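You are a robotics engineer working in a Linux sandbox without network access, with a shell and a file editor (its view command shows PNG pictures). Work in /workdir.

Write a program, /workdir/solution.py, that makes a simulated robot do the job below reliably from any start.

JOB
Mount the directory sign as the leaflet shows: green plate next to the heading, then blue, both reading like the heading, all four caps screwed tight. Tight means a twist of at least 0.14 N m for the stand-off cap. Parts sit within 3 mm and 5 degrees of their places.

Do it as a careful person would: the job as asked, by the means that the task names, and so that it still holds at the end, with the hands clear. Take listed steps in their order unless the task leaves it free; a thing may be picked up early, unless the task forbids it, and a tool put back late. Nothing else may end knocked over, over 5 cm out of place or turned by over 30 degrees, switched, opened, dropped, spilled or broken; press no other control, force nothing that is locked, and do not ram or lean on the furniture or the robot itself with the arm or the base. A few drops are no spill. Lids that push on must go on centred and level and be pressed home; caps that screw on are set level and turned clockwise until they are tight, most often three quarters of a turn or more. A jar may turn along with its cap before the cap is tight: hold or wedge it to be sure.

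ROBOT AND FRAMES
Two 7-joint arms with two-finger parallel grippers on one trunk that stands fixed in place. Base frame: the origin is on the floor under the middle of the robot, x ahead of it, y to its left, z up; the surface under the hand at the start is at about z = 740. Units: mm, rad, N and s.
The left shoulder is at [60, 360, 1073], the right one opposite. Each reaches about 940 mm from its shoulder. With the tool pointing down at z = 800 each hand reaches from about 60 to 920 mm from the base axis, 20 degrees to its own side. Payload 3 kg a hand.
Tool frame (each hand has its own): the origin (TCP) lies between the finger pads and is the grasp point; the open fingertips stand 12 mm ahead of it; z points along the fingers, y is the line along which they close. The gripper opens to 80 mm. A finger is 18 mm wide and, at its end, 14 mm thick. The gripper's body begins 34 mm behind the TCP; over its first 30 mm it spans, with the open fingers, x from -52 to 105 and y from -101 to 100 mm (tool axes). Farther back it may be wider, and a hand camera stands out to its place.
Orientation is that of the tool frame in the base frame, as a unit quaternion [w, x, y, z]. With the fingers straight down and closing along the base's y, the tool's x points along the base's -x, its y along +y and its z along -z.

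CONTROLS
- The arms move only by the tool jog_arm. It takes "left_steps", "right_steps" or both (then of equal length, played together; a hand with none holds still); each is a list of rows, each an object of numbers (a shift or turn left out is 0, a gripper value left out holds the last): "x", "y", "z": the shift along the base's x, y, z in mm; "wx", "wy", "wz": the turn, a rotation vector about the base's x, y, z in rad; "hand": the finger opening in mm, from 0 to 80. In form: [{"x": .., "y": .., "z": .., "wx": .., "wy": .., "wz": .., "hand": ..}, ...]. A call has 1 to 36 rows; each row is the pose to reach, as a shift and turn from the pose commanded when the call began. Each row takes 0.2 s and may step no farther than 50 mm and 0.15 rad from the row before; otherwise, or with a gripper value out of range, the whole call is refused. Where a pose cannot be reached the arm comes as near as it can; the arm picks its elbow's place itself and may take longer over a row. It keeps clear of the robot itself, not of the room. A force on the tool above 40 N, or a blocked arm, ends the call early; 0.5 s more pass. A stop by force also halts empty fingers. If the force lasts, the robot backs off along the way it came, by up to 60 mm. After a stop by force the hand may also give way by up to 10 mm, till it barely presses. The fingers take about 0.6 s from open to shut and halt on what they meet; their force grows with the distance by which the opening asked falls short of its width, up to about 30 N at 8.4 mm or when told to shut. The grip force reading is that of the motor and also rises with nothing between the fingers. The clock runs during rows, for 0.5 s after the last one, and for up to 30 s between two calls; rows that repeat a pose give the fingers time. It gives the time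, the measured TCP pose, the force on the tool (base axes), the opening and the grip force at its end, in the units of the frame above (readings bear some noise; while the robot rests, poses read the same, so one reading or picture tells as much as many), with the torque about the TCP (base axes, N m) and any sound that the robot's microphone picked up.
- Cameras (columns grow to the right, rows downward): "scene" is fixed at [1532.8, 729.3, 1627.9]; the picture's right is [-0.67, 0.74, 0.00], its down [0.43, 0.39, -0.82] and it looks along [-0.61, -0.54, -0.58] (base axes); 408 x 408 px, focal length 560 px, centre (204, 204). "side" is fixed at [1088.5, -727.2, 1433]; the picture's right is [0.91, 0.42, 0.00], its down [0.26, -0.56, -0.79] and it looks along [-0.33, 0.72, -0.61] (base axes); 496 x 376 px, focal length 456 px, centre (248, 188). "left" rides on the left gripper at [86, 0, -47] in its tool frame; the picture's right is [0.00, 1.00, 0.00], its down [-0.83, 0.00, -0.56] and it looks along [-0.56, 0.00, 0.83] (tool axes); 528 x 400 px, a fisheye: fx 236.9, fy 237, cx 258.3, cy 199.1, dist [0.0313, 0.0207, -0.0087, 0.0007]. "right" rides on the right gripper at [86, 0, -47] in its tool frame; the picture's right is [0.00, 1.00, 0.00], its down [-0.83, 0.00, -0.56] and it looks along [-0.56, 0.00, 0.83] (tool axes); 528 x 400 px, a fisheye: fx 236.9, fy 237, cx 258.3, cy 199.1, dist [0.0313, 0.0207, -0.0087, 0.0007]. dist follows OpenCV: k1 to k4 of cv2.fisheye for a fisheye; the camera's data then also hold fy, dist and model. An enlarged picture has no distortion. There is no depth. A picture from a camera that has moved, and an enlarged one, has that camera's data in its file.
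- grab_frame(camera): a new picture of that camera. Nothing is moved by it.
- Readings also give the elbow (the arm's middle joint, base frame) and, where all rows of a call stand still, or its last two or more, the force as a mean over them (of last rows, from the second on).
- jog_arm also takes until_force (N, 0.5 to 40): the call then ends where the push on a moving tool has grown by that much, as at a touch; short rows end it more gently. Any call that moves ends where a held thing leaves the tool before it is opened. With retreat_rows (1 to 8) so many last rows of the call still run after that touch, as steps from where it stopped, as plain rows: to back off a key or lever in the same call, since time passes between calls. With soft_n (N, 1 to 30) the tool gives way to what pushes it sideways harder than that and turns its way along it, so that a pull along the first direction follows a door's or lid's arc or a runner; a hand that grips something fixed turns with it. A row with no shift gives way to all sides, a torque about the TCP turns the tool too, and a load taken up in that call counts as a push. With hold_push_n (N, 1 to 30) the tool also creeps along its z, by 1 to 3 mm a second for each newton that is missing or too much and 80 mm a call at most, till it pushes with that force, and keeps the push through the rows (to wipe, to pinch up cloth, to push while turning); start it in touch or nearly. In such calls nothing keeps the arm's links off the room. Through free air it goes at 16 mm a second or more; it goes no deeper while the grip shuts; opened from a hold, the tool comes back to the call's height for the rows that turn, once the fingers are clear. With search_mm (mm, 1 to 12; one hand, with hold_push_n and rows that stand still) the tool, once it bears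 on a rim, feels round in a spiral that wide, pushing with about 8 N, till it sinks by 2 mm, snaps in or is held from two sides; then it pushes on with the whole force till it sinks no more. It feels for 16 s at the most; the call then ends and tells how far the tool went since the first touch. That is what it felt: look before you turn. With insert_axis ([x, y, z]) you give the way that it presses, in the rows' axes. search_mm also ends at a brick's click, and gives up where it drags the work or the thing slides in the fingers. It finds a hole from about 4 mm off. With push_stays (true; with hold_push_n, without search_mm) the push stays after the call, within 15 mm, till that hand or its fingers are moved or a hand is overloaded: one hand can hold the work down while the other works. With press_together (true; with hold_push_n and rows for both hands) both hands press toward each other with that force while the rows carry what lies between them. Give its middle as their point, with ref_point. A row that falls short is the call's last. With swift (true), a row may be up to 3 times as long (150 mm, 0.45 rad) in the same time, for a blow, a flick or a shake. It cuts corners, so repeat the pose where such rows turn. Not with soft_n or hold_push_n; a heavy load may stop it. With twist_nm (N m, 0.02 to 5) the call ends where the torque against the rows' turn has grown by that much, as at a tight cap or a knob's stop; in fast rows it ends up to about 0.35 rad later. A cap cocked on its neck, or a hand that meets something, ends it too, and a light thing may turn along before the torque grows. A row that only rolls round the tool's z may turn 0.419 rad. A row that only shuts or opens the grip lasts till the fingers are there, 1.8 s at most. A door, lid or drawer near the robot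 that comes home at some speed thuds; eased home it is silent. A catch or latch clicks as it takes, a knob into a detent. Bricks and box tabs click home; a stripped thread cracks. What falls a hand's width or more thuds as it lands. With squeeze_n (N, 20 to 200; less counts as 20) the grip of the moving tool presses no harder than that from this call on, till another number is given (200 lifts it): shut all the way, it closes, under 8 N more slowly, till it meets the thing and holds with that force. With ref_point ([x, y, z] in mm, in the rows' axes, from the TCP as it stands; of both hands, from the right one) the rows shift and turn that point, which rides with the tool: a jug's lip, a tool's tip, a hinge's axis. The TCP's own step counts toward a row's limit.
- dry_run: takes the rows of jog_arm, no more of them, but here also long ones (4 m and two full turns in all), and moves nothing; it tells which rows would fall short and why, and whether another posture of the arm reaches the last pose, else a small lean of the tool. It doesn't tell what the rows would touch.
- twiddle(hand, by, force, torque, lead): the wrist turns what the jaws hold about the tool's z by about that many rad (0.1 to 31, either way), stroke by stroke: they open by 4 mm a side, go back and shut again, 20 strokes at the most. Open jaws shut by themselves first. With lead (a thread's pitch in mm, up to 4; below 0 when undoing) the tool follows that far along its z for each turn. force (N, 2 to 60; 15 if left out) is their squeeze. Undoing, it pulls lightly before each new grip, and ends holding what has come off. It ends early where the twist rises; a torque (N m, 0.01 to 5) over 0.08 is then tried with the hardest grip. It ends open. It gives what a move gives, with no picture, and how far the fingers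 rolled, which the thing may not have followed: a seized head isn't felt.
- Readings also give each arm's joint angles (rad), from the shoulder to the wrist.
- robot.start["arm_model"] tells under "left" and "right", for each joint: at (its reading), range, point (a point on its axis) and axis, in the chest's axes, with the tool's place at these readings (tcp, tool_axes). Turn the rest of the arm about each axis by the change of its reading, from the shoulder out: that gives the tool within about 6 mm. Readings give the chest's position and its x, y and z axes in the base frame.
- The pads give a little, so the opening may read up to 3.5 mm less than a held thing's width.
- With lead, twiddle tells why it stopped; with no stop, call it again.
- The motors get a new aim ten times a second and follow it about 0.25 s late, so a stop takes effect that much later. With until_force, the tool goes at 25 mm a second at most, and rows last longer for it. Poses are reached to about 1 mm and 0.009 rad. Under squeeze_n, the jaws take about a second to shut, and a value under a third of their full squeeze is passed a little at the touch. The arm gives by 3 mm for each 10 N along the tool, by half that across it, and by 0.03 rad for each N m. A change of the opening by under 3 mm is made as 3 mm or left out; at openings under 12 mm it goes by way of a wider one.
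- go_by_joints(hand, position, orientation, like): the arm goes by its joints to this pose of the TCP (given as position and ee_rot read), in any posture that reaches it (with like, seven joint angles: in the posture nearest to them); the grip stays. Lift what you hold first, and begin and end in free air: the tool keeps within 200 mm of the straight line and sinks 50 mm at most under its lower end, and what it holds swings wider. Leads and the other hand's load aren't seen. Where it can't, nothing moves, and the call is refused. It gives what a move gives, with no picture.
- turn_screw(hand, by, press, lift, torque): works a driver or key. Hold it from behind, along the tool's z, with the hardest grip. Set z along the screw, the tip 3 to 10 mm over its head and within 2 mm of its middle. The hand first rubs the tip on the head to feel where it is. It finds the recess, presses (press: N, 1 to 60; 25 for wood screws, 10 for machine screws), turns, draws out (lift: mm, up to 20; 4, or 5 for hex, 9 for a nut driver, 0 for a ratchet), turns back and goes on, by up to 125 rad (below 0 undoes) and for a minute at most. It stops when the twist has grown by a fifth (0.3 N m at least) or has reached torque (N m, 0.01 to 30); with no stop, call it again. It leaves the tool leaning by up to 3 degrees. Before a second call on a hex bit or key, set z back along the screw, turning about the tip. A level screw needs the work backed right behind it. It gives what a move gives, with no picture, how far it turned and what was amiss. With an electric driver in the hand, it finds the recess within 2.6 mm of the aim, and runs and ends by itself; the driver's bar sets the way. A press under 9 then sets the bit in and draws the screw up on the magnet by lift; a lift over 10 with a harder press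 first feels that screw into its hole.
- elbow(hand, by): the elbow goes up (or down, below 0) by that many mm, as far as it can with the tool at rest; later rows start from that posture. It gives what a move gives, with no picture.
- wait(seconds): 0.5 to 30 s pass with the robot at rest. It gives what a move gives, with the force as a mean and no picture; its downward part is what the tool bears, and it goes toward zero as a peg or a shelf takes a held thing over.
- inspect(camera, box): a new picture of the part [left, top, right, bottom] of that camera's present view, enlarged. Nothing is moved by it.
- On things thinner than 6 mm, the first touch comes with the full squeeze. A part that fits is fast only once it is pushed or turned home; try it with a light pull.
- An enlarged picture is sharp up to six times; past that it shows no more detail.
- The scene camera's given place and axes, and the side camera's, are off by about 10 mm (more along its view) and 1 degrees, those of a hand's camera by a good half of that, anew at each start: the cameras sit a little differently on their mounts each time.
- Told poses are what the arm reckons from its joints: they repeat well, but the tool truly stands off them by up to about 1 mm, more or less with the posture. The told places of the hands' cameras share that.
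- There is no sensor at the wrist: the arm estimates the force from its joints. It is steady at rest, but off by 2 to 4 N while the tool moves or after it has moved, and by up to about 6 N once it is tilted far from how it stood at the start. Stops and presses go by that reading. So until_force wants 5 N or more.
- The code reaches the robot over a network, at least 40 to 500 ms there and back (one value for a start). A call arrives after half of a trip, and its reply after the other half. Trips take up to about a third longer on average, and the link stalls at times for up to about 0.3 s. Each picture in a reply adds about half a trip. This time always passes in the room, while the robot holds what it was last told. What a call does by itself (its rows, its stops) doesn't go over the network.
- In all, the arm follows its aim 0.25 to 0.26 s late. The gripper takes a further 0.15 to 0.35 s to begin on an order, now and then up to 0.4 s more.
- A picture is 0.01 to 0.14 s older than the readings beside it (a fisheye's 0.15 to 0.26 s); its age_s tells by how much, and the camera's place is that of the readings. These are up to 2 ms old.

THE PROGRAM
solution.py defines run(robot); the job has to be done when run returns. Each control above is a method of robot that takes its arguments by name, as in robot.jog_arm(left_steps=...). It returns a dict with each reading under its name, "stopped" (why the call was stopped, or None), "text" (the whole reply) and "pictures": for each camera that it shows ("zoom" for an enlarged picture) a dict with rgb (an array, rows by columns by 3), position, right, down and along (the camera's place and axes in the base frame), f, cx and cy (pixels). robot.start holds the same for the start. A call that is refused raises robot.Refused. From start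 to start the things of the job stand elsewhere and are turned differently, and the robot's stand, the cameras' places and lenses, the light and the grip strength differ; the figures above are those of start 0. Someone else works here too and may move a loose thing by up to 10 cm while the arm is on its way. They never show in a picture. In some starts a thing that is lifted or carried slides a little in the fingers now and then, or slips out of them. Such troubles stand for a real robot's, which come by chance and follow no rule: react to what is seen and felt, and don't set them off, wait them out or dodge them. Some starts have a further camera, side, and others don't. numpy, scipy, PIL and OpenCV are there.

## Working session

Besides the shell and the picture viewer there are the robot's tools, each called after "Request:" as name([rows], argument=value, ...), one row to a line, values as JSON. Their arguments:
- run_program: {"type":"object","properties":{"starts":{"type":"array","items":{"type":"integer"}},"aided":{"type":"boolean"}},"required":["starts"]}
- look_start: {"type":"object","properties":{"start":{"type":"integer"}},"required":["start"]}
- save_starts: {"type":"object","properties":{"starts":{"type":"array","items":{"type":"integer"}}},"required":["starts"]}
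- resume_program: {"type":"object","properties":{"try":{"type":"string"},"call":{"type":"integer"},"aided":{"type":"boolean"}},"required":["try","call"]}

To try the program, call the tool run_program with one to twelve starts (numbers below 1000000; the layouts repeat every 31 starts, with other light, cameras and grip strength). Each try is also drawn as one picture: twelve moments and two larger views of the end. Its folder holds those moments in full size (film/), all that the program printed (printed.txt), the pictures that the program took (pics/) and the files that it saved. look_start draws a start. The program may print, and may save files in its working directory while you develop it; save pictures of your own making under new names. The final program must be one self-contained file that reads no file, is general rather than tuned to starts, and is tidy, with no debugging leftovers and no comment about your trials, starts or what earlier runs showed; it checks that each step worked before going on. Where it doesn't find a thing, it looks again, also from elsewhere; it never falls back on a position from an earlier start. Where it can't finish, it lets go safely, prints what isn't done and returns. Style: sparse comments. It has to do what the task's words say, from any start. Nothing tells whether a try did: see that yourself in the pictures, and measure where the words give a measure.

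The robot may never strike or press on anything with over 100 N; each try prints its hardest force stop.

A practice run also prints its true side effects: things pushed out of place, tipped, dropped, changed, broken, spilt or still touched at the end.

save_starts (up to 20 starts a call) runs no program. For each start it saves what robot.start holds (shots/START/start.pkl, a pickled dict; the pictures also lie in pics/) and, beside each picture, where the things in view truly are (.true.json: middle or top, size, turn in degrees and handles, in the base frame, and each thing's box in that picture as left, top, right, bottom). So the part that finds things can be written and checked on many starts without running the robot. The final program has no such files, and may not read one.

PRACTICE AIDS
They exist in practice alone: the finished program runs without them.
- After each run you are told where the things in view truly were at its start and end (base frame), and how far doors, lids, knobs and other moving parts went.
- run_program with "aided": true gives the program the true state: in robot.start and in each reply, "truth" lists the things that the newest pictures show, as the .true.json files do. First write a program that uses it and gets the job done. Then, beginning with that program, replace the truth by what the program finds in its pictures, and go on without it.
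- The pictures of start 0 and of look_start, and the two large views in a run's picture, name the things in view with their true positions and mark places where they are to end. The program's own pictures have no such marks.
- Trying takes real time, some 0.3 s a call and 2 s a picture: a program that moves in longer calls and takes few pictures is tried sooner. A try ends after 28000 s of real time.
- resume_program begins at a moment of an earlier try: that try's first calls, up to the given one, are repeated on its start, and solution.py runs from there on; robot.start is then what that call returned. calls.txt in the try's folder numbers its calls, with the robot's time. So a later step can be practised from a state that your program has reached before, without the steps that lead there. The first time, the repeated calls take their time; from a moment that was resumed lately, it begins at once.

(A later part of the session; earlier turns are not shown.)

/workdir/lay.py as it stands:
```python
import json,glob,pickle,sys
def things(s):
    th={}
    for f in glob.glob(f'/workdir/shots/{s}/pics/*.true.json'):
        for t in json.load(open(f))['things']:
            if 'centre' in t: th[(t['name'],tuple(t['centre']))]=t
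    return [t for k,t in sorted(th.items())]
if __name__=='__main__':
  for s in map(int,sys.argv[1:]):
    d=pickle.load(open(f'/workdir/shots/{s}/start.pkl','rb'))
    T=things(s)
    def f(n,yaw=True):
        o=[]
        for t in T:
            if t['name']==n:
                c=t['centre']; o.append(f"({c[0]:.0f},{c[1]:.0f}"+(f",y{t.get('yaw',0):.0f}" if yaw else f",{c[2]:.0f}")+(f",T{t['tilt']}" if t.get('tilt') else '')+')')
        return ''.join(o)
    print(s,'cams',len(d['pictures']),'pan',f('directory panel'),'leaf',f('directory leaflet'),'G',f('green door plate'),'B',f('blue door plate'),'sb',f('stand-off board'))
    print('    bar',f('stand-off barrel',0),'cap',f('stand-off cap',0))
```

```bash
cd /workdir && cat src/p5_world.py src/p6_arm.py
```

```text
# ---------------------------------------------------------------- what is known of the table

DIRECTIONS = unit(np.delete(grid(*[(-1, 0, 1)] * 3), 13, 0))
SLAB_WEIGHT = 5


def hull(frame, points):
    """Planes round some points; the greatest distance from a plane is at most that from their hull."""
    faces = DIRECTIONS @ frame[1].T
    return np.c_[faces, -(to_world(frame, points) @ faces.T).max(0)]


def cylinder_hull(centre, axis, radius, height):
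    rims = [radius * level(a) + z * Z for a in np.arange(8) * np.pi / 4 for z in (-height / 2, height / 2)]
    return hull((centre, turn(swing(Z, axis))), rims)


def slab(top, half, thickness):
    return shifted(top, -thickness / 2 * Z), np.r_[half, thickness / 2]


class Obstacles:
    """Gives the room left round spheres. Slabs may be passed closely, so room to them counts several times."""

    def __init__(self, slabs, hulls):
        self.planes = np.array([hull(frame, corners(half)) for frame, half in slabs] + hulls, np.float32)
        self.planes = self.planes.reshape(-1, len(DIRECTIONS), 4)
        self.weights = np.array([SLAB_WEIGHT] * len(slabs) + [1] * len(hulls))

    def distances(self, points):
        return (self.planes @ np.c_[points, np.ones(len(points))].T.astype(np.float32)).max(1)

    def room(self, spheres):
        to_table = SLAB_WEIGHT * (spheres[:, 2] - spheres[:, 3] - TABLE)
        return np.vstack([to_table, (self.distances(spheres[:, :3]) - spheres[:, 3]) * self.weights[:, None]]).min()


class World:
    def __init__(self):
        self.panel = self.leaflet = self.rack = None
        self.leaflet_margin = 25
        self.boards, self.parts = [], []
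        self.plates = {}
        self.mounted = []
        self.filled = {BARREL: set(), CAP: set()}

    def stud(self, index, z=STUD_TOP):
        return at_height(to_world(self.panel, STUDS[index]), z)

    def stud_floor(self, index):
        if list(PLATE_ROW)[index // 2] in self.mounted:
            return PLATE_TOP
        return BARREL_TOP if index in self.filled[BARREL] else PANEL_TOP

    def plate_seat(self, name):
        return compose(self.panel, flat_frame(0, PLATE_ROW[name], 0, BARREL_TOP + PLATE_HALF[2] - PANEL_TOP))

    def leaflet_face(self):
        middle = np.array([-LEAFLET_LEAN, 0, LEAFLET_HEIGHT]) / 2
        frame = compose(self.leaflet, (middle, turn(swing(Z, unit(middle)))))
        return frame, np.array([1, LEAFLET_HALF, np.linalg.norm(middle)])

    def slabs(self, skip=None):
        slabs = [slab(board, BOARD_HALF, BOARD_TOP - TABLE) for board in self.boards]
        if self.rack is not None:
            slabs += [slab(compose(self.rack, flat_frame(side * RAIL_SPAN, 0, 0, RAIL_TOP - BOARD_TOP)), RAIL_HALF, 12)
                      for side in (-1, 1)]
        if self.panel is not None and skip != "panel":
            slabs.append(slab(self.panel, PANEL_HALF, PANEL_TOP - TABLE))
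            slabs += [(self.plate_seat(name), PLATE_HALF) for name in self.mounted]
        return slabs + [(frame, PLATE_HALF) for name, frame in self.plates.items() if name != skip]

    def obstacles(self, skip=None):
        """All but skip, which is a part, a stud's index, a plate's name or the panel."""
        hulls = [cylinder_hull(p.centre, p.axis, p.kind.radius, p.kind.height) for p in self.parts if p is not skip]
        if self.panel is not None and skip != "panel":
            for index in set(range(4)) - {skip}:
                radius, height = (CAP.radius, 43) if index in self.filled[BARREL] else (STUD_RADIUS, 33)
                hulls.append(cylinder_hull(self.stud(index, PANEL_TOP + height / 2), Z, radius, height))
        if self.leaflet is not None:
            face, _ = self.leaflet_face()
            side = [[0, 0, 0], [-LEAFLET_LEAN, 0, LEAFLET_HEIGHT], [-LEAFLET_DEPTH, 0, 0]]
            points = to_world(self.leaflet, np.vstack([side + sign * LEAFLET_HALF * Y for sign in (-1, 1)]))
            hulls.append(hull(face, to_local(face, points)) - [0, 0, 0, self.leaflet_margin])
        return Obstacles(self.slabs(skip), hulls)

    def floor(self, points):
        height = np.full(np.shape(points)[:-1], TABLE)
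        for frame, half in self.slabs():
            over = np.all(np.abs(to_local(frame, points)[..., :2]) < half[:2], -1)
            height = np.where(over, np.maximum(height, frame[0][2] + half[2]), height)
        return height

    def clutter(self, points):
        """From 0 to 1: how likely a blob there is something other than a loose barrel or cap."""
        def within(frame, half, margin):
            return np.all(np.abs(to_local(frame, points)[..., :2]) < half[:2] + margin, -1)

        middle = np.mean([board[0] for board in self.boards] + [self.panel[0]], 0)
        doubt = [0.85 * within(self.panel, PANEL_HALF, -2), 0.7 * ~within((middle, np.eye(3)), np.array([360, 480]), 0),
                 within(shifted(self.leaflet, -200 * self.leaflet[1][:, 0]), np.array([200, LEAFLET_HALF]), 4)]
        doubt += [0.9 * within(frame, PLATE_HALF, 12) for frame in self.plates.values()]
        doubt += [0.9 * within(self.plate_seat(name), PLATE_HALF, 20) for name in self.mounted]
        doubt += [0.8 * within(self.rack, BOARD_HALF, 6)] if self.rack is not None else []
        doubt += [apart(points.T, self.stud(index)).T < 14 for index in range(4)]
        doubt += [0.55 * (apart(points.T, corner).T < 17)
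                  for board in self.boards for corner in to_world(board, corners(np.r_[BOARD_HALF - 4, 0]))]
        return np.max(doubt, 0)

    def free_spots(self):
        """Level places with room round them, on or between the boards."""
        middle = np.mean([board[0] for board in self.boards] or [self.panel[0]], 0)
        spots = at_height(middle, 0) + grid(np.arange(-160, 161, 20), np.arange(-400, 401, 20), [0])
        ring = np.array([24 * level(angle) for angle in np.arange(12) * np.pi / 6])
        spots[:, 2] = self.floor(spots)
        spots = spots[(self.floor(spots[:, None] + ring) == spots[:, 2:]).all(1) & (spots[:, 2] < RAIL_TOP)]
        obstacles = self.obstacles()
        return spots[obstacles.distances(spots + 10 * Z)[obstacles.weights == 1].min(0) > 38]


# ---------------------------------------------------------------- the arms

UPPER_ARM, FOREARM, ELBOW_OFFSET, WRIST_OFFSET, WRIST_HEIGHT = 326.6, 392.8, 82.5, 88.0, 207.0
WRIST_REACH, UPRIGHT_REACH = 716.0, 790.0
SPIN_MIDDLE, SPIN_RANGE = 0.785, 2.862
CARRY_HEIGHT, HIGH = 830.0, 1075.0
SQUEEZE = 34
YAWS = np.radians(range(-180, 180, 15))


def tool_axes(yaw):
    """Fingers down; at yaw 0 the camera is on the robot's side of them."""
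    return turn(yaw * Z) @ np.diag([-1.0, 1.0, -1.0])


def hand_spheres(opening):
    finger = np.vstack([grid((-7, 0, 7), (3, 7, 12), (10, 2, -6), [3]), grid((-5, 5), (9, 14), [-18], [7]),
                        [[0, 18, -28, 13]]]) + [0, opening / 2, 0, 0]
    return np.vstack([finger, finger * [1, -1, 1, 1],
                      grid((-22, 22), range(-92, 93, 23), (-44, -68, -92), [13]),
                      grid((-42, 55, 78, 100), (-8, 8), (-44, -66), [13]),
                      grid([0], [0], (-130, -170, -210, -250), [56])])


def placed_spheres(frame, spheres):
    return np.c_[to_world(frame, spheres[:, :3]), spheres[:, 3]]


class Link:
    """The robot and its latest readings."""

    def __init__(self, robot):
        self.robot, self.state = robot, robot.start

    def call(self, control, **arguments):
        try:
            reply = getattr(self.robot, control)(**arguments)
        except self.robot.Refused as refusal:
            raise Miss(f"{control} was refused: {refusal}") from refusal
        if "left_position" in reply:
            self.state = reply
        return reply


class Arm:
    def __init__(self, link, world, name):
        self.link, self.world, self.name = link, world, name
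        self.side = 1 if name == "left" else -1
        self.shoulder = np.add(link.state["chest position"], link.state["arm_model"][name]["point"][0])
        self.sample_picture = link.state["pictures"][name]
        self.lens = relative(self.pose, told_frame(self.sample_picture))
        self.mount, self.calibrated = np.zeros(6), False
        self.load, self.width = None, 0.0
        self.aim = self.pose

    def reading(self, key):
        return np.array(self.link.state[f"{self.name}_{key}"], float)

    @property
    def pose(self):
        return self.reading("position"), Rotation.from_quat(np.roll(self.reading("ee_rot"), -1)).as_matrix()

    @property
    def opening(self):
        return float(self.reading("opening"))

    # Geometry

    def coordinates(self, pose):
        """Position, lean and a yaw that is counted on from the middle of the last joint's range."""
        lean = swing(-Z, pose[1][:, 2])
        yaw = heading(-(turn(-lean) @ pose[1])[:, 0])
        middle = self.middle_yaw(pose[0])
        return np.r_[pose[0], lean[:2], middle + wrap(yaw - middle)]

    def middle_yaw(self, point):
        return heading(point - self.shoulder) - self.side * SPIN_MIDDLE

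    def posture(self, pose):
        """With the elbow up: the wrist's distance from the shoulder, the last joint's slack, the arm as spheres."""
        z = pose[1][:, 2]
        flange = pose[0] - WRIST_HEIGHT * z
        forearm = unit(unit(flange - self.shoulder) - 0.6 * Z)
        for _ in range(4):
            out = unit(forearm - z * (forearm @ z))
            wrist = flange - WRIST_OFFSET * out
            span = np.linalg.norm(wrist - self.shoulder)
            along = (wrist - self.shoulder) / span
            up = unit(Z - along * along[2])
            run = min((UPPER_ARM ** 2 - FOREARM ** 2 + span ** 2) / (2 * span), UPPER_ARM)
            rise = np.sqrt(UPPER_ARM ** 2 - run ** 2)
            slope = np.arctan2(rise, span - run) + np.arcsin(ELBOW_OFFSET / FOREARM)
            forearm = along * np.cos(slope) - up * np.sin(slope)
        spin = np.arctan2(np.cross(out, pose[1][:, 0]) @ z, -out @ pose[1][:, 0])
        slack = SPIN_RANGE - max(abs(wrap(spin + self.side * SPIN_MIDDLE)),
                                 abs(self.coordinates(pose)[5] - self.middle_yaw(pose[0])))
        if forearm @ z > 0.988 or out @ along < 0.3:
            slack = -1
        across = np.cross(z, out)
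        spheres = [[*(wrist - back * forearm + aside * across), radius] for back, aside, radius in
                   [(320, 0, 65), (240, 0, 65), (160, 0, 65), (80, 0, 62), (0, 0, 60),
                    (0, 80, 54), (0, -80, 54), (100, 70, 46), (100, -70, 46)]]
        return span, slack, np.array(spheres), self.shoulder + run * along + rise * up

    def load_spheres(self):
        if self.load is None:
            return np.zeros((0, 4))
        if isinstance(self.load, Part):
            return np.array([[*self.load.centre, 13]])
        return placed_spheres(self.load[1], grid(np.linspace(-123, 123, 15), (-25, 0, 25), [0], [4]))

    def cost(self, pose, opening, obstacles):
        """0 for an easy pose, more for a cramped one, infinite for one that is out of reach or touches something."""
        span, slack, links, _ = self.posture(pose)
        if span > WRIST_REACH or slack < 0.25:
            return np.inf
        room = obstacles.room(np.vstack([placed_spheres(pose, hand_spheres(opening)), links]))
        strain = 25 * max(0.6 - slack, 0) + 0.05 * max(span - 670, 0) + 0.7 * max(span - 707, 0)
        return max(10 - room, 0) + strain if room > 2 else np.inf

    def path(self, poses):
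        frames = []
        stops = [self.coordinates(pose) for pose in poses]
        for a, b in zip(stops, stops[1:]):
            count = int(max(np.linalg.norm((b - a)[:3]) / 36, np.linalg.norm((b - a)[3:]) / 0.115) + 0.95)
            frames += [(c[:3], turn([*c[3:5], 0]) @ tool_axes(c[5])) for c in np.linspace(a, b, count + 1)[1:]]
        return frames or [poses[-1]]

    def route(self, goal, opening):
        """The lowest free way to the goal: up, if need be out from the leaflet, across and down."""
        obstacles = self.world.obstacles()
        hand = np.vstack([hand_spheres(opening), self.load_spheres()])

        def margins(pose):
            span, slack, links, _ = self.posture(pose)
            room = obstacles.room(np.vstack([placed_spheres(pose, hand), links]))
            return np.array([room, WRIST_REACH + 1 - span, 20 * (slack - 0.2)])

        start = self.pose
        least = np.minimum([10, 0, 0], np.minimum(margins(start), margins(goal)) - 1)
        out = 0 * X if self.world.leaflet is None else self.world.leaflet[1][:, 0]
        top = max(start[0][2], goal[0][2])
        ways = grid((CARRY_HEIGHT, 870, 920, 990, HIGH), (0, 50, 110), (0, 1)) if out.any() else [(HIGH, 0, 1)]
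        for height, stand_off, over in sorted(ways, key=lambda way: way[0] + 0.5 * way[1] + way[2]):
            ends = [(at_height(p, max(height, top if over else p[2])), R) for p, R in (start, goal)]
            between = [shifted(end, out * max(stand_off + 60 - (end[0] - self.world.leaflet[0]) @ out, 0))
                       for end in ends] if stand_off else []
            frames = self.path([start, ends[0], *between, ends[1], goal])
            if all((margins(frame) >= least).all() for frame in frames):
                return frames
        raise Unreachable(f"the {self.name} arm has no free way")

    # Moving

    def jog(self, steps, opening=None, **options):
        """Runs rows of shift and turn; gives whether the call was stopped."""
        rows = [dict(zip(("x", "y", "z", "wx", "wy", "wz"), map(float, step))) for step in steps]
        if opening is not None:
            rows = [dict(row, hand=float(opening)) for row in rows]
        stopped = self.link.call("jog_arm", **{f"{self.name}_steps": rows}, **options)["stopped"]
        # Rows count from the commanded pose, round which the measured one scatters.
        aim = stepped(self.aim, steps[-1])
        share = 1 if stopped or mismatch(aim, self.pose) > 2.5 else 0.25
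        self.aim = stepped(aim, share * step_between(aim, self.pose))
        if self.load is not None and (self.opening < self.width - 4 or "left the tool" in (stopped or "")):
            self.load = None
            raise Miss("what was held has slipped out")
        return bool(stopped)

    def follow(self, frames, opening=None):
        """Ends with rows that stand still, so that the next picture is one of the arm at rest."""
        for first in range(0, len(frames), 24):
            steps = [step_between(self.aim, frame) for frame in frames[first:first + 24]]
            if self.jog(steps + 2 * steps[-1:], opening):
                raise Miss(f"the {self.name} arm was stopped on its way")

    def glide(self, goal, pace=20, **options):
        """Goes straight; gives whether the call was stopped."""
        step = step_between(self.aim, goal)
        count = int(max(np.linalg.norm(step[:3]) / pace, np.linalg.norm(step[3:]) / 0.1)) + 1
        return self.jog(np.linspace(0 * step, step, min(count, 36) + 1)[1:], **options)

    def travel(self, goal, opening=None):
        self.follow(self.route(goal, max(self.opening, opening or 0)), opening)
        if np.linalg.norm(self.reading("elbow") - self.posture(self.pose)[3]) > 70:
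            self.link.call("elbow", hand=self.name, by=200)
        if mismatch(self.pose, goal) > 8:
            raise Miss(f"the {self.name} arm fell short of its goal")

    def lower(self, goal):
        """Goes gently to the goal or to a touch; gives how far it stayed short."""
        self.glide(goal, pace=5, until_force=7)
        return np.linalg.norm(goal[0] - self.pose[0])

    def feel_in(self, pose):
        self.jog([np.zeros(6)] * 3, hold_push_n=8, search_mm=4, insert_axis=[0, 0, -1])
        self.aim = self.pose
        return self.pose[0][2] - pose[0][2]

    def rise(self, by=40):
        self.glide(shifted(self.aim, by * Z))

    def park(self):
        home = np.array([420, self.side * 450, HIGH + 15]), tool_axes(0)
        if np.linalg.norm(home[0] - self.pose[0]) > 10:
            self.travel(home)

    def grip(self, width):
        self.jog([np.zeros(6)], 0, squeeze_n=SQUEEZE)
        self.width = self.opening
        if not width - 3.5 < self.width < width + 2.5:
            self.release(width + 12)
            raise Miss("the fingers did not close on the thing as expected")

    def release(self, opening):
        self.load = None
        self.jog([np.zeros(6)], opening)

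    def roll(self, angle, sink=0.0, **options):
        """Turns the tool about its own axis, clockwise from above if the angle is positive; gives how far it went."""
        before = self.coordinates(self.pose)[5]
        step = np.r_[-sink * Z, angle * self.pose[1][:, 2]]
        self.jog(np.linspace(0 * step, step, int(abs(angle) / 0.4) + 2)[1:], **options)
        return before - self.coordinates(self.pose)[5]

    # Looking

    def camera(self, pose):
        return Camera(self.sample_picture, compose(pose, self.lens), pose, self.opening, self.mount)

    def has_in_view(self, pose, point):
        camera = self.camera(pose)
        camera.blockers = [self.world.leaflet_face()]
        return camera.sees(point + 14 * DIRECTIONS, 30).all() and abs(camera.pixels(point)[0] - camera.middle[0]) < 150

    def frame(self):
        picture = self.link.call("grab_frame", camera=self.name)["pictures"][self.name]
        return View(picture, self.pose, self.opening, self.mount)

    def zoom(self, points, margin):
        camera = self.camera(self.pose)
        q = camera.pixels((np.reshape(points, (-1, 1, 3)) + margin * DIRECTIONS).reshape(-1, 3))
        half = np.clip(np.ptp(q, axis=0).max() / 2, 44, 150)
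        middle = np.clip((q.min(0) + q.max(0)) / 2, half, camera.size - half)
        box = [int(v) for v in np.r_[middle - half, middle + half]]
        picture = self.link.call("inspect", camera=self.name, box=box)["pictures"]["zoom"]
        return View(picture, self.pose, self.opening, self.mount)
```

```bash
cd /workdir && cat src/p7_plan.py dbg.py dev.py ov.py tr sub.py
```

```text
# ---------------------------------------------------------------- planning

GRIP_HEIGHT = 15.3
PLAY = 11
PITCHES = (0, 0.2, -0.2, -0.35, 0.4, 0.6, 0.7, 0.77)
PANEL_GYRATION = 21000.0


@dataclass
class Grasp:
    arm: Arm
    pose: tuple
    width: float
    cost: float


def backed_off(pose, distance):
    """The pose drawn upward within the plane between the fingers."""
    across = pose[1][:, 1]
    return shifted(pose, distance * unit(Z - across * across[2]))


def approach_cost(arm, pose, opening, obstacles):
    worst = 0
    for distance in (0, 15, 45):
        worst = max(worst, arm.cost(backed_off(pose, distance), opening, obstacles))
        if worst == np.inf:
            return worst
    return worst + 0.5 * abs(arm.coordinates(pose)[5] - arm.coordinates(arm.pose)[5])


def part_grasps(arm, part, pitches):
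    """The ways to take a part, best first. At pitch 0 a standing part is taken along its axis."""
    if apart(part.centre, arm.shoulder) > UPRIGHT_REACH + 110:
        return []
    kind, obstacles = part.kind, arm.world.obstacles(part)
    if abs(part.axis[2]) > 0.7:
        up, lift = part.axis * np.sign(part.axis[2]), GRIP_HEIGHT - kind.height / 2
        holds = [(turn(swing(Z, up)) @ tool_axes(yaw), 2 * kind.radius) for yaw in YAWS]
    else:
        up, lift = Z, GRIP_HEIGHT - kind.radius
        holds = [(tool_axes(heading(part.axis) + k * np.pi / 2), (2 * kind.radius, kind.height)[k % 2]) for k in range(4)]
    grasps = []
    for (axes, width), pitch in product(holds, pitches):
        pose = (part.centre + (lift + 2.2 * abs(pitch) ** 0.5) * up - 3.5 * np.sin(pitch) * axes[:, 0],
                axes @ turn(pitch * Y))
        cost = approach_cost(arm, pose, width + PLAY, obstacles) + 6 * abs(pitch) + 15 * abs(axes[2, 1])
        grasps.append(Grasp(arm, pose, width, cost))
    return sorted((grasp for grasp in grasps if grasp.cost < np.inf), key=lambda grasp: grasp.cost)


def landing(held):
    """How a held part is set down as upright as the hand allows: its tilt, and the tool's pose over the spot."""
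    kind, hand, options = held.kind, hand_spheres(2 * held.kind.radius + PLAY), []
    for axis in (held.axis, -held.axis) if kind is BARREL else (held.axis,):
        righting = swing(tool_axes(0) @ axis, Z)
        for share in np.linspace(0, 1, int(np.linalg.norm(righting) / 0.04) + 2):
            axes = turn(share * righting) @ tool_axes(0)
            part = Part(kind, axes @ held.centre, axes @ axis)
            origin = (part.half_height + 1.5) * Z - part.centre
            if (hand[:, :3] @ axes[2] - hand[:, 3]).min() + origin[2] > 1:
                options.append((part.tilt, (origin, axes)))
    if not options:
        raise Miss(f"the {kind.name} sits too deep between the fingers")
    best = min(options, key=lambda option: option[0])
    stands_up = best[0] < np.arctan2(kind.radius, kind.height / 2) - 0.14
    return best if stands_up else min(options, key=lambda option: abs(option[0] - np.pi / 2))


def set_down_pose(arm, held, takers, near):
    """A pose that sets the held part on a free spot from which one of the takers can lift it upright."""
    _, inner = landing(held)
    kind, obstacles, found = held.kind, arm.world.obstacles(), []

    def detour(spot):
        return apart(spot, near) + 150 * (spot[2] > BOARD_TOP)

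    for spot in sorted(arm.world.free_spots(), key=detour):
        nearby = [taker for taker in takers if apart(spot, taker.shoulder) < UPRIGHT_REACH - 25]
        if not nearby or apart(spot, arm.shoulder) > UPRIGHT_REACH:
            continue
        poses = [compose((spot, turn(yaw * Z)), inner) for yaw in YAWS]
        costs = [approach_cost(arm, pose, 2 * kind.radius + PLAY, obstacles) for pose in poses]
        if min(costs) < np.inf:
            again = [grasp.cost for taker in nearby
                     for grasp in part_grasps(taker, Part(kind, spot + kind.height / 2 * Z, Z), [0])[:6]]
            if len(again) >= 6:
                found.append((min(costs) + np.mean(again) + 0.03 * detour(spot), poses[np.argmin(costs)]))
        if len(found) == 8:
            break
    return min(found, key=lambda option: option[0])[1] if found else None


def turning_range(arm, index):
    """The longest run of yaws through which the hand is free to turn over a stud."""
    world = arm.world
    point, obstacles = world.stud(index, world.stud_floor(index) + GRIP_HEIGHT), world.obstacles(index)
    if apart(point, arm.shoulder) > UPRIGHT_REACH:
        return []
    yaws = arm.middle_yaw(point) + np.linspace(-2.25, 2.25, 19)
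    runs = groupby(yaws, lambda yaw: arm.cost((point, tool_axes(yaw)), 2 * CAP.radius + PLAY, obstacles) < 8)
    return max((list(run) for free, run in runs if free), key=len, default=[])


def stud_workers(arms, index):
    return [arm for arm in arms if len(turning_range(arm, index)) > 5]


def plate_grasp(arms, name):
    """The best way to take a plate across its width that also brings it to its seat."""
    world, grasps = arms[0].world, []
    obstacles, width = world.obstacles(name), 2 * PLATE_HALF[1]
    for arm, end, offset, lift in product(arms, (0, np.pi), (22, 34, 46), (0, 6, 11.7)):
        inner = compose(flat_frame(0, 0, end, lift), (-offset * X, tool_axes(0)))
        pose = compose(world.plates[name], inner)
        cost = approach_cost(arm, pose, width + 16, obstacles) + 0.1 * offset + 2 * lift
        if cost < np.inf:
            cost += approach_cost(arm, compose(world.plate_seat(name), inner), width + 7, obstacles)
        grasps.append(Grasp(arm, pose, width, cost))
    best = min(grasps, key=lambda grasp: grasp.cost)
    return best if best.cost < np.inf else None


def within_reach(arms):
    return (all(stud_workers(arms, index) for index in range(4) if index not in arms[0].world.filled[CAP])
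            and all(plate_grasp(arms, name) for name in arms[0].world.plates))


def dragged(panel, index, shift):
    """The panel's frames while it trails behind one of its studs."""
    frames, steps = [], int(np.linalg.norm(shift) / 10)
    for _ in range(steps):
        stud = to_world(panel, STUDS[index])
        lever = panel[0] - stud
        spin = turn(-np.cross(lever, shift / steps) / (lever @ lever + PANEL_GYRATION))
        panel = stud + shift / steps + spin @ lever, spin @ panel[1]
        frames.append(panel)
    return frames


def plan_drag(arms):
    """A short pull at a stud that brings the panel within reach: arm, stud, the tool's axes and the shift."""
    world = arms[0].world
    obstacles, rim = world.obstacles("panel"), border(PANEL_HALF)[:, :3] - 13 * Z
    plate_arm = min(arms, key=lambda arm: sum(apart(plate[0], arm.shoulder) for plate in world.plates.values()))
    part_arm = min(arms, key=lambda arm: sum(apart(part.centre, arm.shoulder) for part in world.parts))

    def awkwardness(panel):
        studs = to_world(panel, STUDS)
        reach = {arm: apart(studs.T, arm.shoulder) - UPRIGHT_REACH for arm in arms}
        seats = (studs[::2] + studs[1::2]) / 2
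        over = np.r_[np.minimum(*reach.values()) + 15, 75 - to_local(world.leaflet, studs)[:, 0],
                     (apart(seats.T, plate_arm.shoulder) - UPRIGHT_REACH + 15) * bool(world.plates)]
        return 3 * np.maximum(over, 0).sum() + 10 * (reach[part_arm] > -8).sum()

    options, before = [], obstacles.distances(to_world(world.panel, rim)).min(1)
    for index, angle in product(range(4), YAWS):
        for step, panel in enumerate(dragged(world.panel, index, 140.1 * level(angle)), 1):
            if (obstacles.distances(to_world(panel, rim)).min(1) < np.minimum(before - 1, 6 + step)).any():
                break
            if step > 1:
                options.append((awkwardness(panel) + step, index, 10 * step * level(angle)))
    for cost, index, shift in sorted(options, key=lambda option: option[0]):
        start, free = world.stud(index, STUD_TOP - 8), world.obstacles(index)
        costs = {(arm, yaw): sum(approach_cost(arm, (start + k * shift, tool_axes(yaw)), 18, free) for k in (0, 1))
                 + 6 * abs(np.cos(yaw - heading(shift))) for arm in arms for yaw in YAWS
                 if apart(start, arm.shoulder) < UPRIGHT_REACH}
        if min(costs.values(), default=np.inf) < np.inf and cost < awkwardness(world.panel) + 10:
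            arm, yaw = min(costs, key=costs.get)
            return arm, index, tool_axes(yaw), shift
    raise Miss("the panel cannot be drawn within reach")


def lookouts(arm, point, height):
    """Poses at a height from which the hand's camera sees a point, with their costs."""
    obstacles, homeward = arm.world.obstacles(), unit(at_height(arm.shoulder - point, 0))
    for back, out in sorted(product((0, 40, 80, 120, 160), (0, 50, 100)), key=sum):
        place = at_height(point, height) + back * homeward + out * arm.world.leaflet[1][:, 0]
        if apart(place, arm.shoulder) < UPRIGHT_REACH - 10:
            poses = [(place, tool_axes(yaw)) for yaw in arm.middle_yaw(place) + np.linspace(-2.2, 2.2, 17)]
            costs = [approach_cost(arm, pose, arm.opening, obstacles) + 0.05 * (back + out) for pose in poses]
            found = [(cost, pose) for cost, pose in zip(costs, poses) if cost < 18 and arm.has_in_view(pose, point)]
            if len(found) > 2:
                return found
    return []




# ================= DEV ONLY =================
import pickle as _pk, traceback as _tb, time as _time
np.set_printoptions(precision=2, suppress=True, linewidth=200)
_RAW = []
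_LOG, _CALLS, _S = [], [], dict(n=0, truth=None, link=None, cpu=0)
def _plain(o):
    if isinstance(o, View): return ('view', o._id, o._mount.copy())
    if isinstance(o, Part): return ('part', o.kind.name, o.centre.copy(), o.axis.copy())
    if isinstance(o, Kind): return ('kind', o.name)
    if isinstance(o, (list, tuple)): return type(o)(_plain(i) for i in o)
    if isinstance(o, dict): return {k: _plain(v) for k, v in o.items()}
    if callable(o) or isinstance(o, (Arm, Grasp)): return None
    return o
def _p(*a): print(f"  [{_S['n']} t{_S['link'].state['t']:.0f}]", *a, flush=True)
_c0 = Link.call
def _call(self, control, **k):
    _S['link'] = self
    r = _c0(self, control, **k); _S['n'] += 1
    if r.get('truth'): _S['truth'] = r['truth']
    _RAW.append((control, k, {a: b for a, b in r.items() if a not in ('pictures', 'truth', 'arm_model')}))
    if r.get('stopped') and 'until_force' not in k and 'twist_nm' not in k: _p('STOP', r['stopped'][:100])
    extra = {a: b for a, b in r.items() if not a.startswith(('left', 'right', 'chest', 'stopped')) and a not in ('t', 'text', 'stopped', 'truth', 'pictures', 'arm_model') and b}
    if extra: _p('EXTRA', extra)
    if 'heard' in r.get('text', '') or 'sound' in r.get('text', ''): _p('SOUND', r['text'][-300:])
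    return r
Link.call = _call
_v0, _corr = View.__init__, Camera.correct
def _correct(self, mount): self._mount = np.array(mount); _corr(self, mount)
Camera.correct = _correct
def _vinit(self, picture, tool, opening, mount):
    _v0(self, picture, tool, opening, mount); self._id = len(_LOG)
    _LOG.append(dict(pic=picture, tool=tool, opening=opening, mount=np.array(mount), truth=_S['truth'], call=_S['n']))
View.__init__ = _vinit
def _near(name, c):
    T = [t for t in _S['truth'] or [] if name in t['name'] and 'centre' in t]
    if not T: return ''
    t = min(T, key=lambda t: np.linalg.norm(np.array(t['centre']) - c))
    return f"err {c - t['centre']} tilt {t.get('tilt')} yaw {t.get('yaw')}"
def _show(name, a, r):
    if isinstance(r, Part):
        return f"{r.kind.name} {r.centre} tilt {np.degrees(r.tilt):.1f} m {match(a[0], part_outline(r, a[0].eye)):.2f} {_near(r.kind.name, r.centre)}"
    if name == 'find_stud': return f"{r} shift {r - a[1]} m {match(a[0], stud_outline(r, a[2], a[0].eye)):.2f}"
    if name == 'fit_mount': return f"mount {r[0] * [1, 1, 1, 57.3, 57.3, 57.3]} panel {r[1][0]} {np.degrees(heading(r[1][1][:, 0])):.2f}"
    if isinstance(r, tuple) and len(r) == 2 and np.shape(r[1]) == (3, 3):
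        return f"{r[0]} yaw {np.degrees(heading(r[1][:, 0])):.2f} tilt {np.degrees(np.arccos(min(r[1][2, 2], 1))):.1f} " + _near({'fit_plate': 'door plate', 'find_panel': 'panel'}.get(name, '--'), r[0])
    if name == 'find_blobs': return str([tuple(int(v) for v in b[:2]) for b in r])
    if name == 'find_boards': return str([b[0][:2].round() for b in r])
    return str(r)
def _wrap(name):
    f = globals()[name]
    def g(*a, **k):
        rec = dict(f=name, a=_plain(a), call=_S['n']); _CALLS.append(rec); t0 = _time.process_time()
        ids = [v._id for v in (a[0] if isinstance(a[0], list) else [a[0]])]
        try: r = f(*a, **k)
        except Miss as m: _p(f'#{len(_CALLS) - 1}', name, ids, 'MISS', m); raise
        rec['r'] = _plain(r); _p(f'#{len(_CALLS) - 1}', name, ids, _show(name, a, r), f'({_time.process_time() - t0:.1f}s)')
        return r
    globals()[name] = g
for _n in ('find_panel', 'find_leaflet', 'find_boards', 'find_plate', 'turn_to_read', 'find_blobs', 'find_part', 'find_held', 'find_stud', 'fit_plate', 'fit_mount'): _wrap(_n)
def _trace(cls, name, show=lambda self, a, r: r):
    f = getattr(cls, name)
    def g(self, *a, **k):
        r = f(self, *a, **k); _p(name, show(self, a, r)); return r
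    setattr(cls, name, g)
def _st(arm): return f"{arm.name} {arm.pose[0]} yaw {arm.coordinates(arm.pose)[5]:.2f} F {arm.reading('ft_force')} op {arm.opening} g {arm.reading('grip_force')}"
_trace(Arm, 'lower', lambda s, a, r: f"short {r:.1f} {_st(s)}")
_trace(Arm, 'feel_in', lambda s, a, r: f"short {r:.1f} {_st(s)}")
_trace(Arm, 'grip', lambda s, a, r: _st(s))
_trace(Job, 'measure_panel', lambda s, a, r: f"{s.world.panel[0]} {np.degrees(heading(s.world.panel[1][:, 0])):.2f} {_near('panel', s.world.panel[0])}")
_trace(Job, 'sees_on_stud', lambda s, a, r: f"{a[0].name} {a[1]} {r} panel {s.world.panel[0]}")
_trace(Job, 'sees_mounted')
_run = run
def run(robot):
    try: _run(robot)
    except Exception: _tb.print_exc(file=__import__('sys').stdout)
    finally: _pk.dump(dict(views=_LOG, calls=_CALLS, raw=_RAW), open('log.pkl', 'wb'))
import builtins as _b
_out = open('trace.txt', 'w')
def print(*a, **k):
    k.pop('file', None); k.pop('flush', None); _b.print(*a, **k, file=_out, flush=True)
    if not str(a[0]).startswith(('  [', 'stroke')): _b.print(*a, **k)
import glob,pickle,numpy as np,cv2
from PIL import Image
np.set_printoptions(precision=2,suppress=True,linewidth=170)
exec(compile(''.join(open(f).read() for f in sorted(glob.glob('/workdir/src/p*.py'))),'sol','exec'))
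from lay import things
def toolof(r,h):
    q=r[h+'_ee_rot']; return np.array(r[h+'_position']),Rotation.from_quat([*q[1:],q[0]]).as_matrix()
def startviews(s):
    d=pickle.load(open(f'/workdir/shots/{s}/start.pkl','rb'))
    return [View(d['pictures'][h],toolof(d,h),80,np.zeros(6)) for h in('left','right')]
def logview(l,mount=np.zeros(6)): return View(l['pic'],toolof(l['read'],l['hand']),l['read'][l['hand']+'_opening'],mount)
def draw(v,o,col=(0,255,0),im=None):
    im=v.smooth.astype('uint8') if im is None else im; o=o[(o[:,6]>0)&v.sees(o[:,:3])]
    for q in v.pixels(o[:,:3]): cv2.circle(im,(int(round(q[0])),int(round(q[1]))),1,col,-1)
    return im
def sheet(ims,n,w=None,out='/workdir/v/a.png',labels=None):
    H=max(i.shape[0] for i in ims); W=max(i.shape[1] for i in ims); o=[]
    for k,i in enumerate(ims):
        b=np.zeros((H,W,3),'uint8'); b[:i.shape[0],:i.shape[1]]=i if i.ndim==3 else i[...,None]
        if w: b=cv2.resize(b,(w,int(w*H/W)),interpolation=3)
        if labels: cv2.putText(b,str(labels[k]),(3,14),0,.45,(255,0,255))
        o.append(b)
    while len(o)%n: o.append(o[0]*0)
    Image.fromarray(np.vstack([np.hstack(o[i:i+n]) for i in range(0,len(o),n)])).save(out)
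import re,ast
def truth_of(s):
    T=things(s%31)+things(s%31+31) if s%31<9 else things(s%31)
    o={}
    for t in T: o[(t['name'],tuple(t['centre']))]=t
    return list(o.values())
def runlog(s): return pickle.load(open(sorted(glob.glob(f'/workdir/runs/011_start{s}/log.pkl'))[-1],'rb'))
class Log:
    def __init__(s,name):
        s.dir=sorted(glob.glob(f'/workdir/runs/{name}*'))[-1]; d=pickle.load(open(s.dir+'/log.pkl','rb')); s.V,s.C,s.R=d['views'],d['calls'],d.get('raw')
    def view(s,i,mount=None):
        l=s.V[i]; return View(l['pic'],l['tool'],l['opening'],l['mount'] if mount is None else mount)
    def un(s,o):
        if isinstance(o,tuple) and len(o) and isinstance(o[0],str):
            if o[0]=='view': return s.view(o[1],o[2])
            if o[0]=='part': return Part(BARREL if o[1]=='barrel' else CAP,o[2],o[3])
            if o[0]=='kind': return BARREL if o[1]=='barrel' else CAP
        if isinstance(o,(list,tuple)): return type(o)(s.un(i) for i in o)
        return o
    def args(s,k): return s.un(s.C[k]['a'])
    def res(s,k): return s.un(s.C[k].get('r'))
    def find(s,f): return [k for k,c in enumerate(s.C) if c['f']==f]
from dev import *
import sys
def overlay(L,k,size=300,raw=False):
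    a=L.args(k); r=L.res(k); f=L.C[k]['f']; v=a[0][0] if isinstance(a[0],list) else a[0]
    if f in('find_part','find_held'):
        c=r.centre if r is not None else (a[1] if f=='find_part' else a[1].centre); o=part_outline(r,v.eye) if r is not None else None; R=20
    elif f=='find_stud': c=(r if r is not None else a[1])-13*Z; o=stud_outline(r if r is not None else a[1],a[2],v.eye); R=20
    elif f=='fit_plate': r=r or a[1]; c=r[0]; o=plate_outline(r,v.eye); R=140
    return crop(v,c,R,o,size,raw)
def crop(v,c,R,o,size=300,raw=False):
    q=v.pixels(c); k=size/(2*R*v.scale(c)); M=np.array([[k,0,size/2-k*q[0]],[0,k,size/2-k*q[1]]])
    im=cv2.warpAffine(v.smooth,M,(size,size),flags=cv2.INTER_CUBIC).clip(0,255).astype('uint8')
    if o is not None and not raw:
        o=o[(o[:,6]>0)&v.sees(o[:,:3])]
        for p in v.pixels(o[:,:3])@M[:,:2].T+M[:,2]: cv2.circle(im,(int(p[0]*16),int(p[1]*16)),18,(0,255,0),-1,cv2.LINE_AA,4)
    return im
if __name__=='__main__':
    L=Log(sys.argv[1]); ks=[int(k) for k in sys.argv[2:]]
    n=min(len(ks),4); sheet([overlay(L,k,390) for k in ks],n,labels=ks)
#!/bin/sh
# tr RUN PATTERN BEFORE AFTER
grep -v "find_plate\|turn_to\|find_boards\|find_leaf\|^left\|^right\|EXTRA\|find_blobs\|fit_plate \[[0-9]*," runs/$1/trace.txt | sed 's/ ([0-9.]*s)$//; s/  */ /g; s/\[ /[/g' | grep -B${3:-6} -A${4:-2} -- "$2" | cut -c1-${5:-170}
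def sub(p,a,b):
    import glob
    p=glob.glob(f'/workdir/src/{p}*.py')[0] if len(p)==2 else p
    s=open(p).read(); assert s.count(a)==1,(p,a,s.count(a)); open(p,'w').write(s.replace(a,b))
def cut(p,a,b,new):
    import glob
    p=glob.glob(f'/workdir/src/{p}*.py')[0] if len(p)==2 else p
    s=open(p).read(); assert s.count(a)==1,(p,a,s.count(a)); i=s.index(a); j=s.index(b,i+1) if b else len(s)
    open(p,'w').write(s[:i]+new+s[j:])
```

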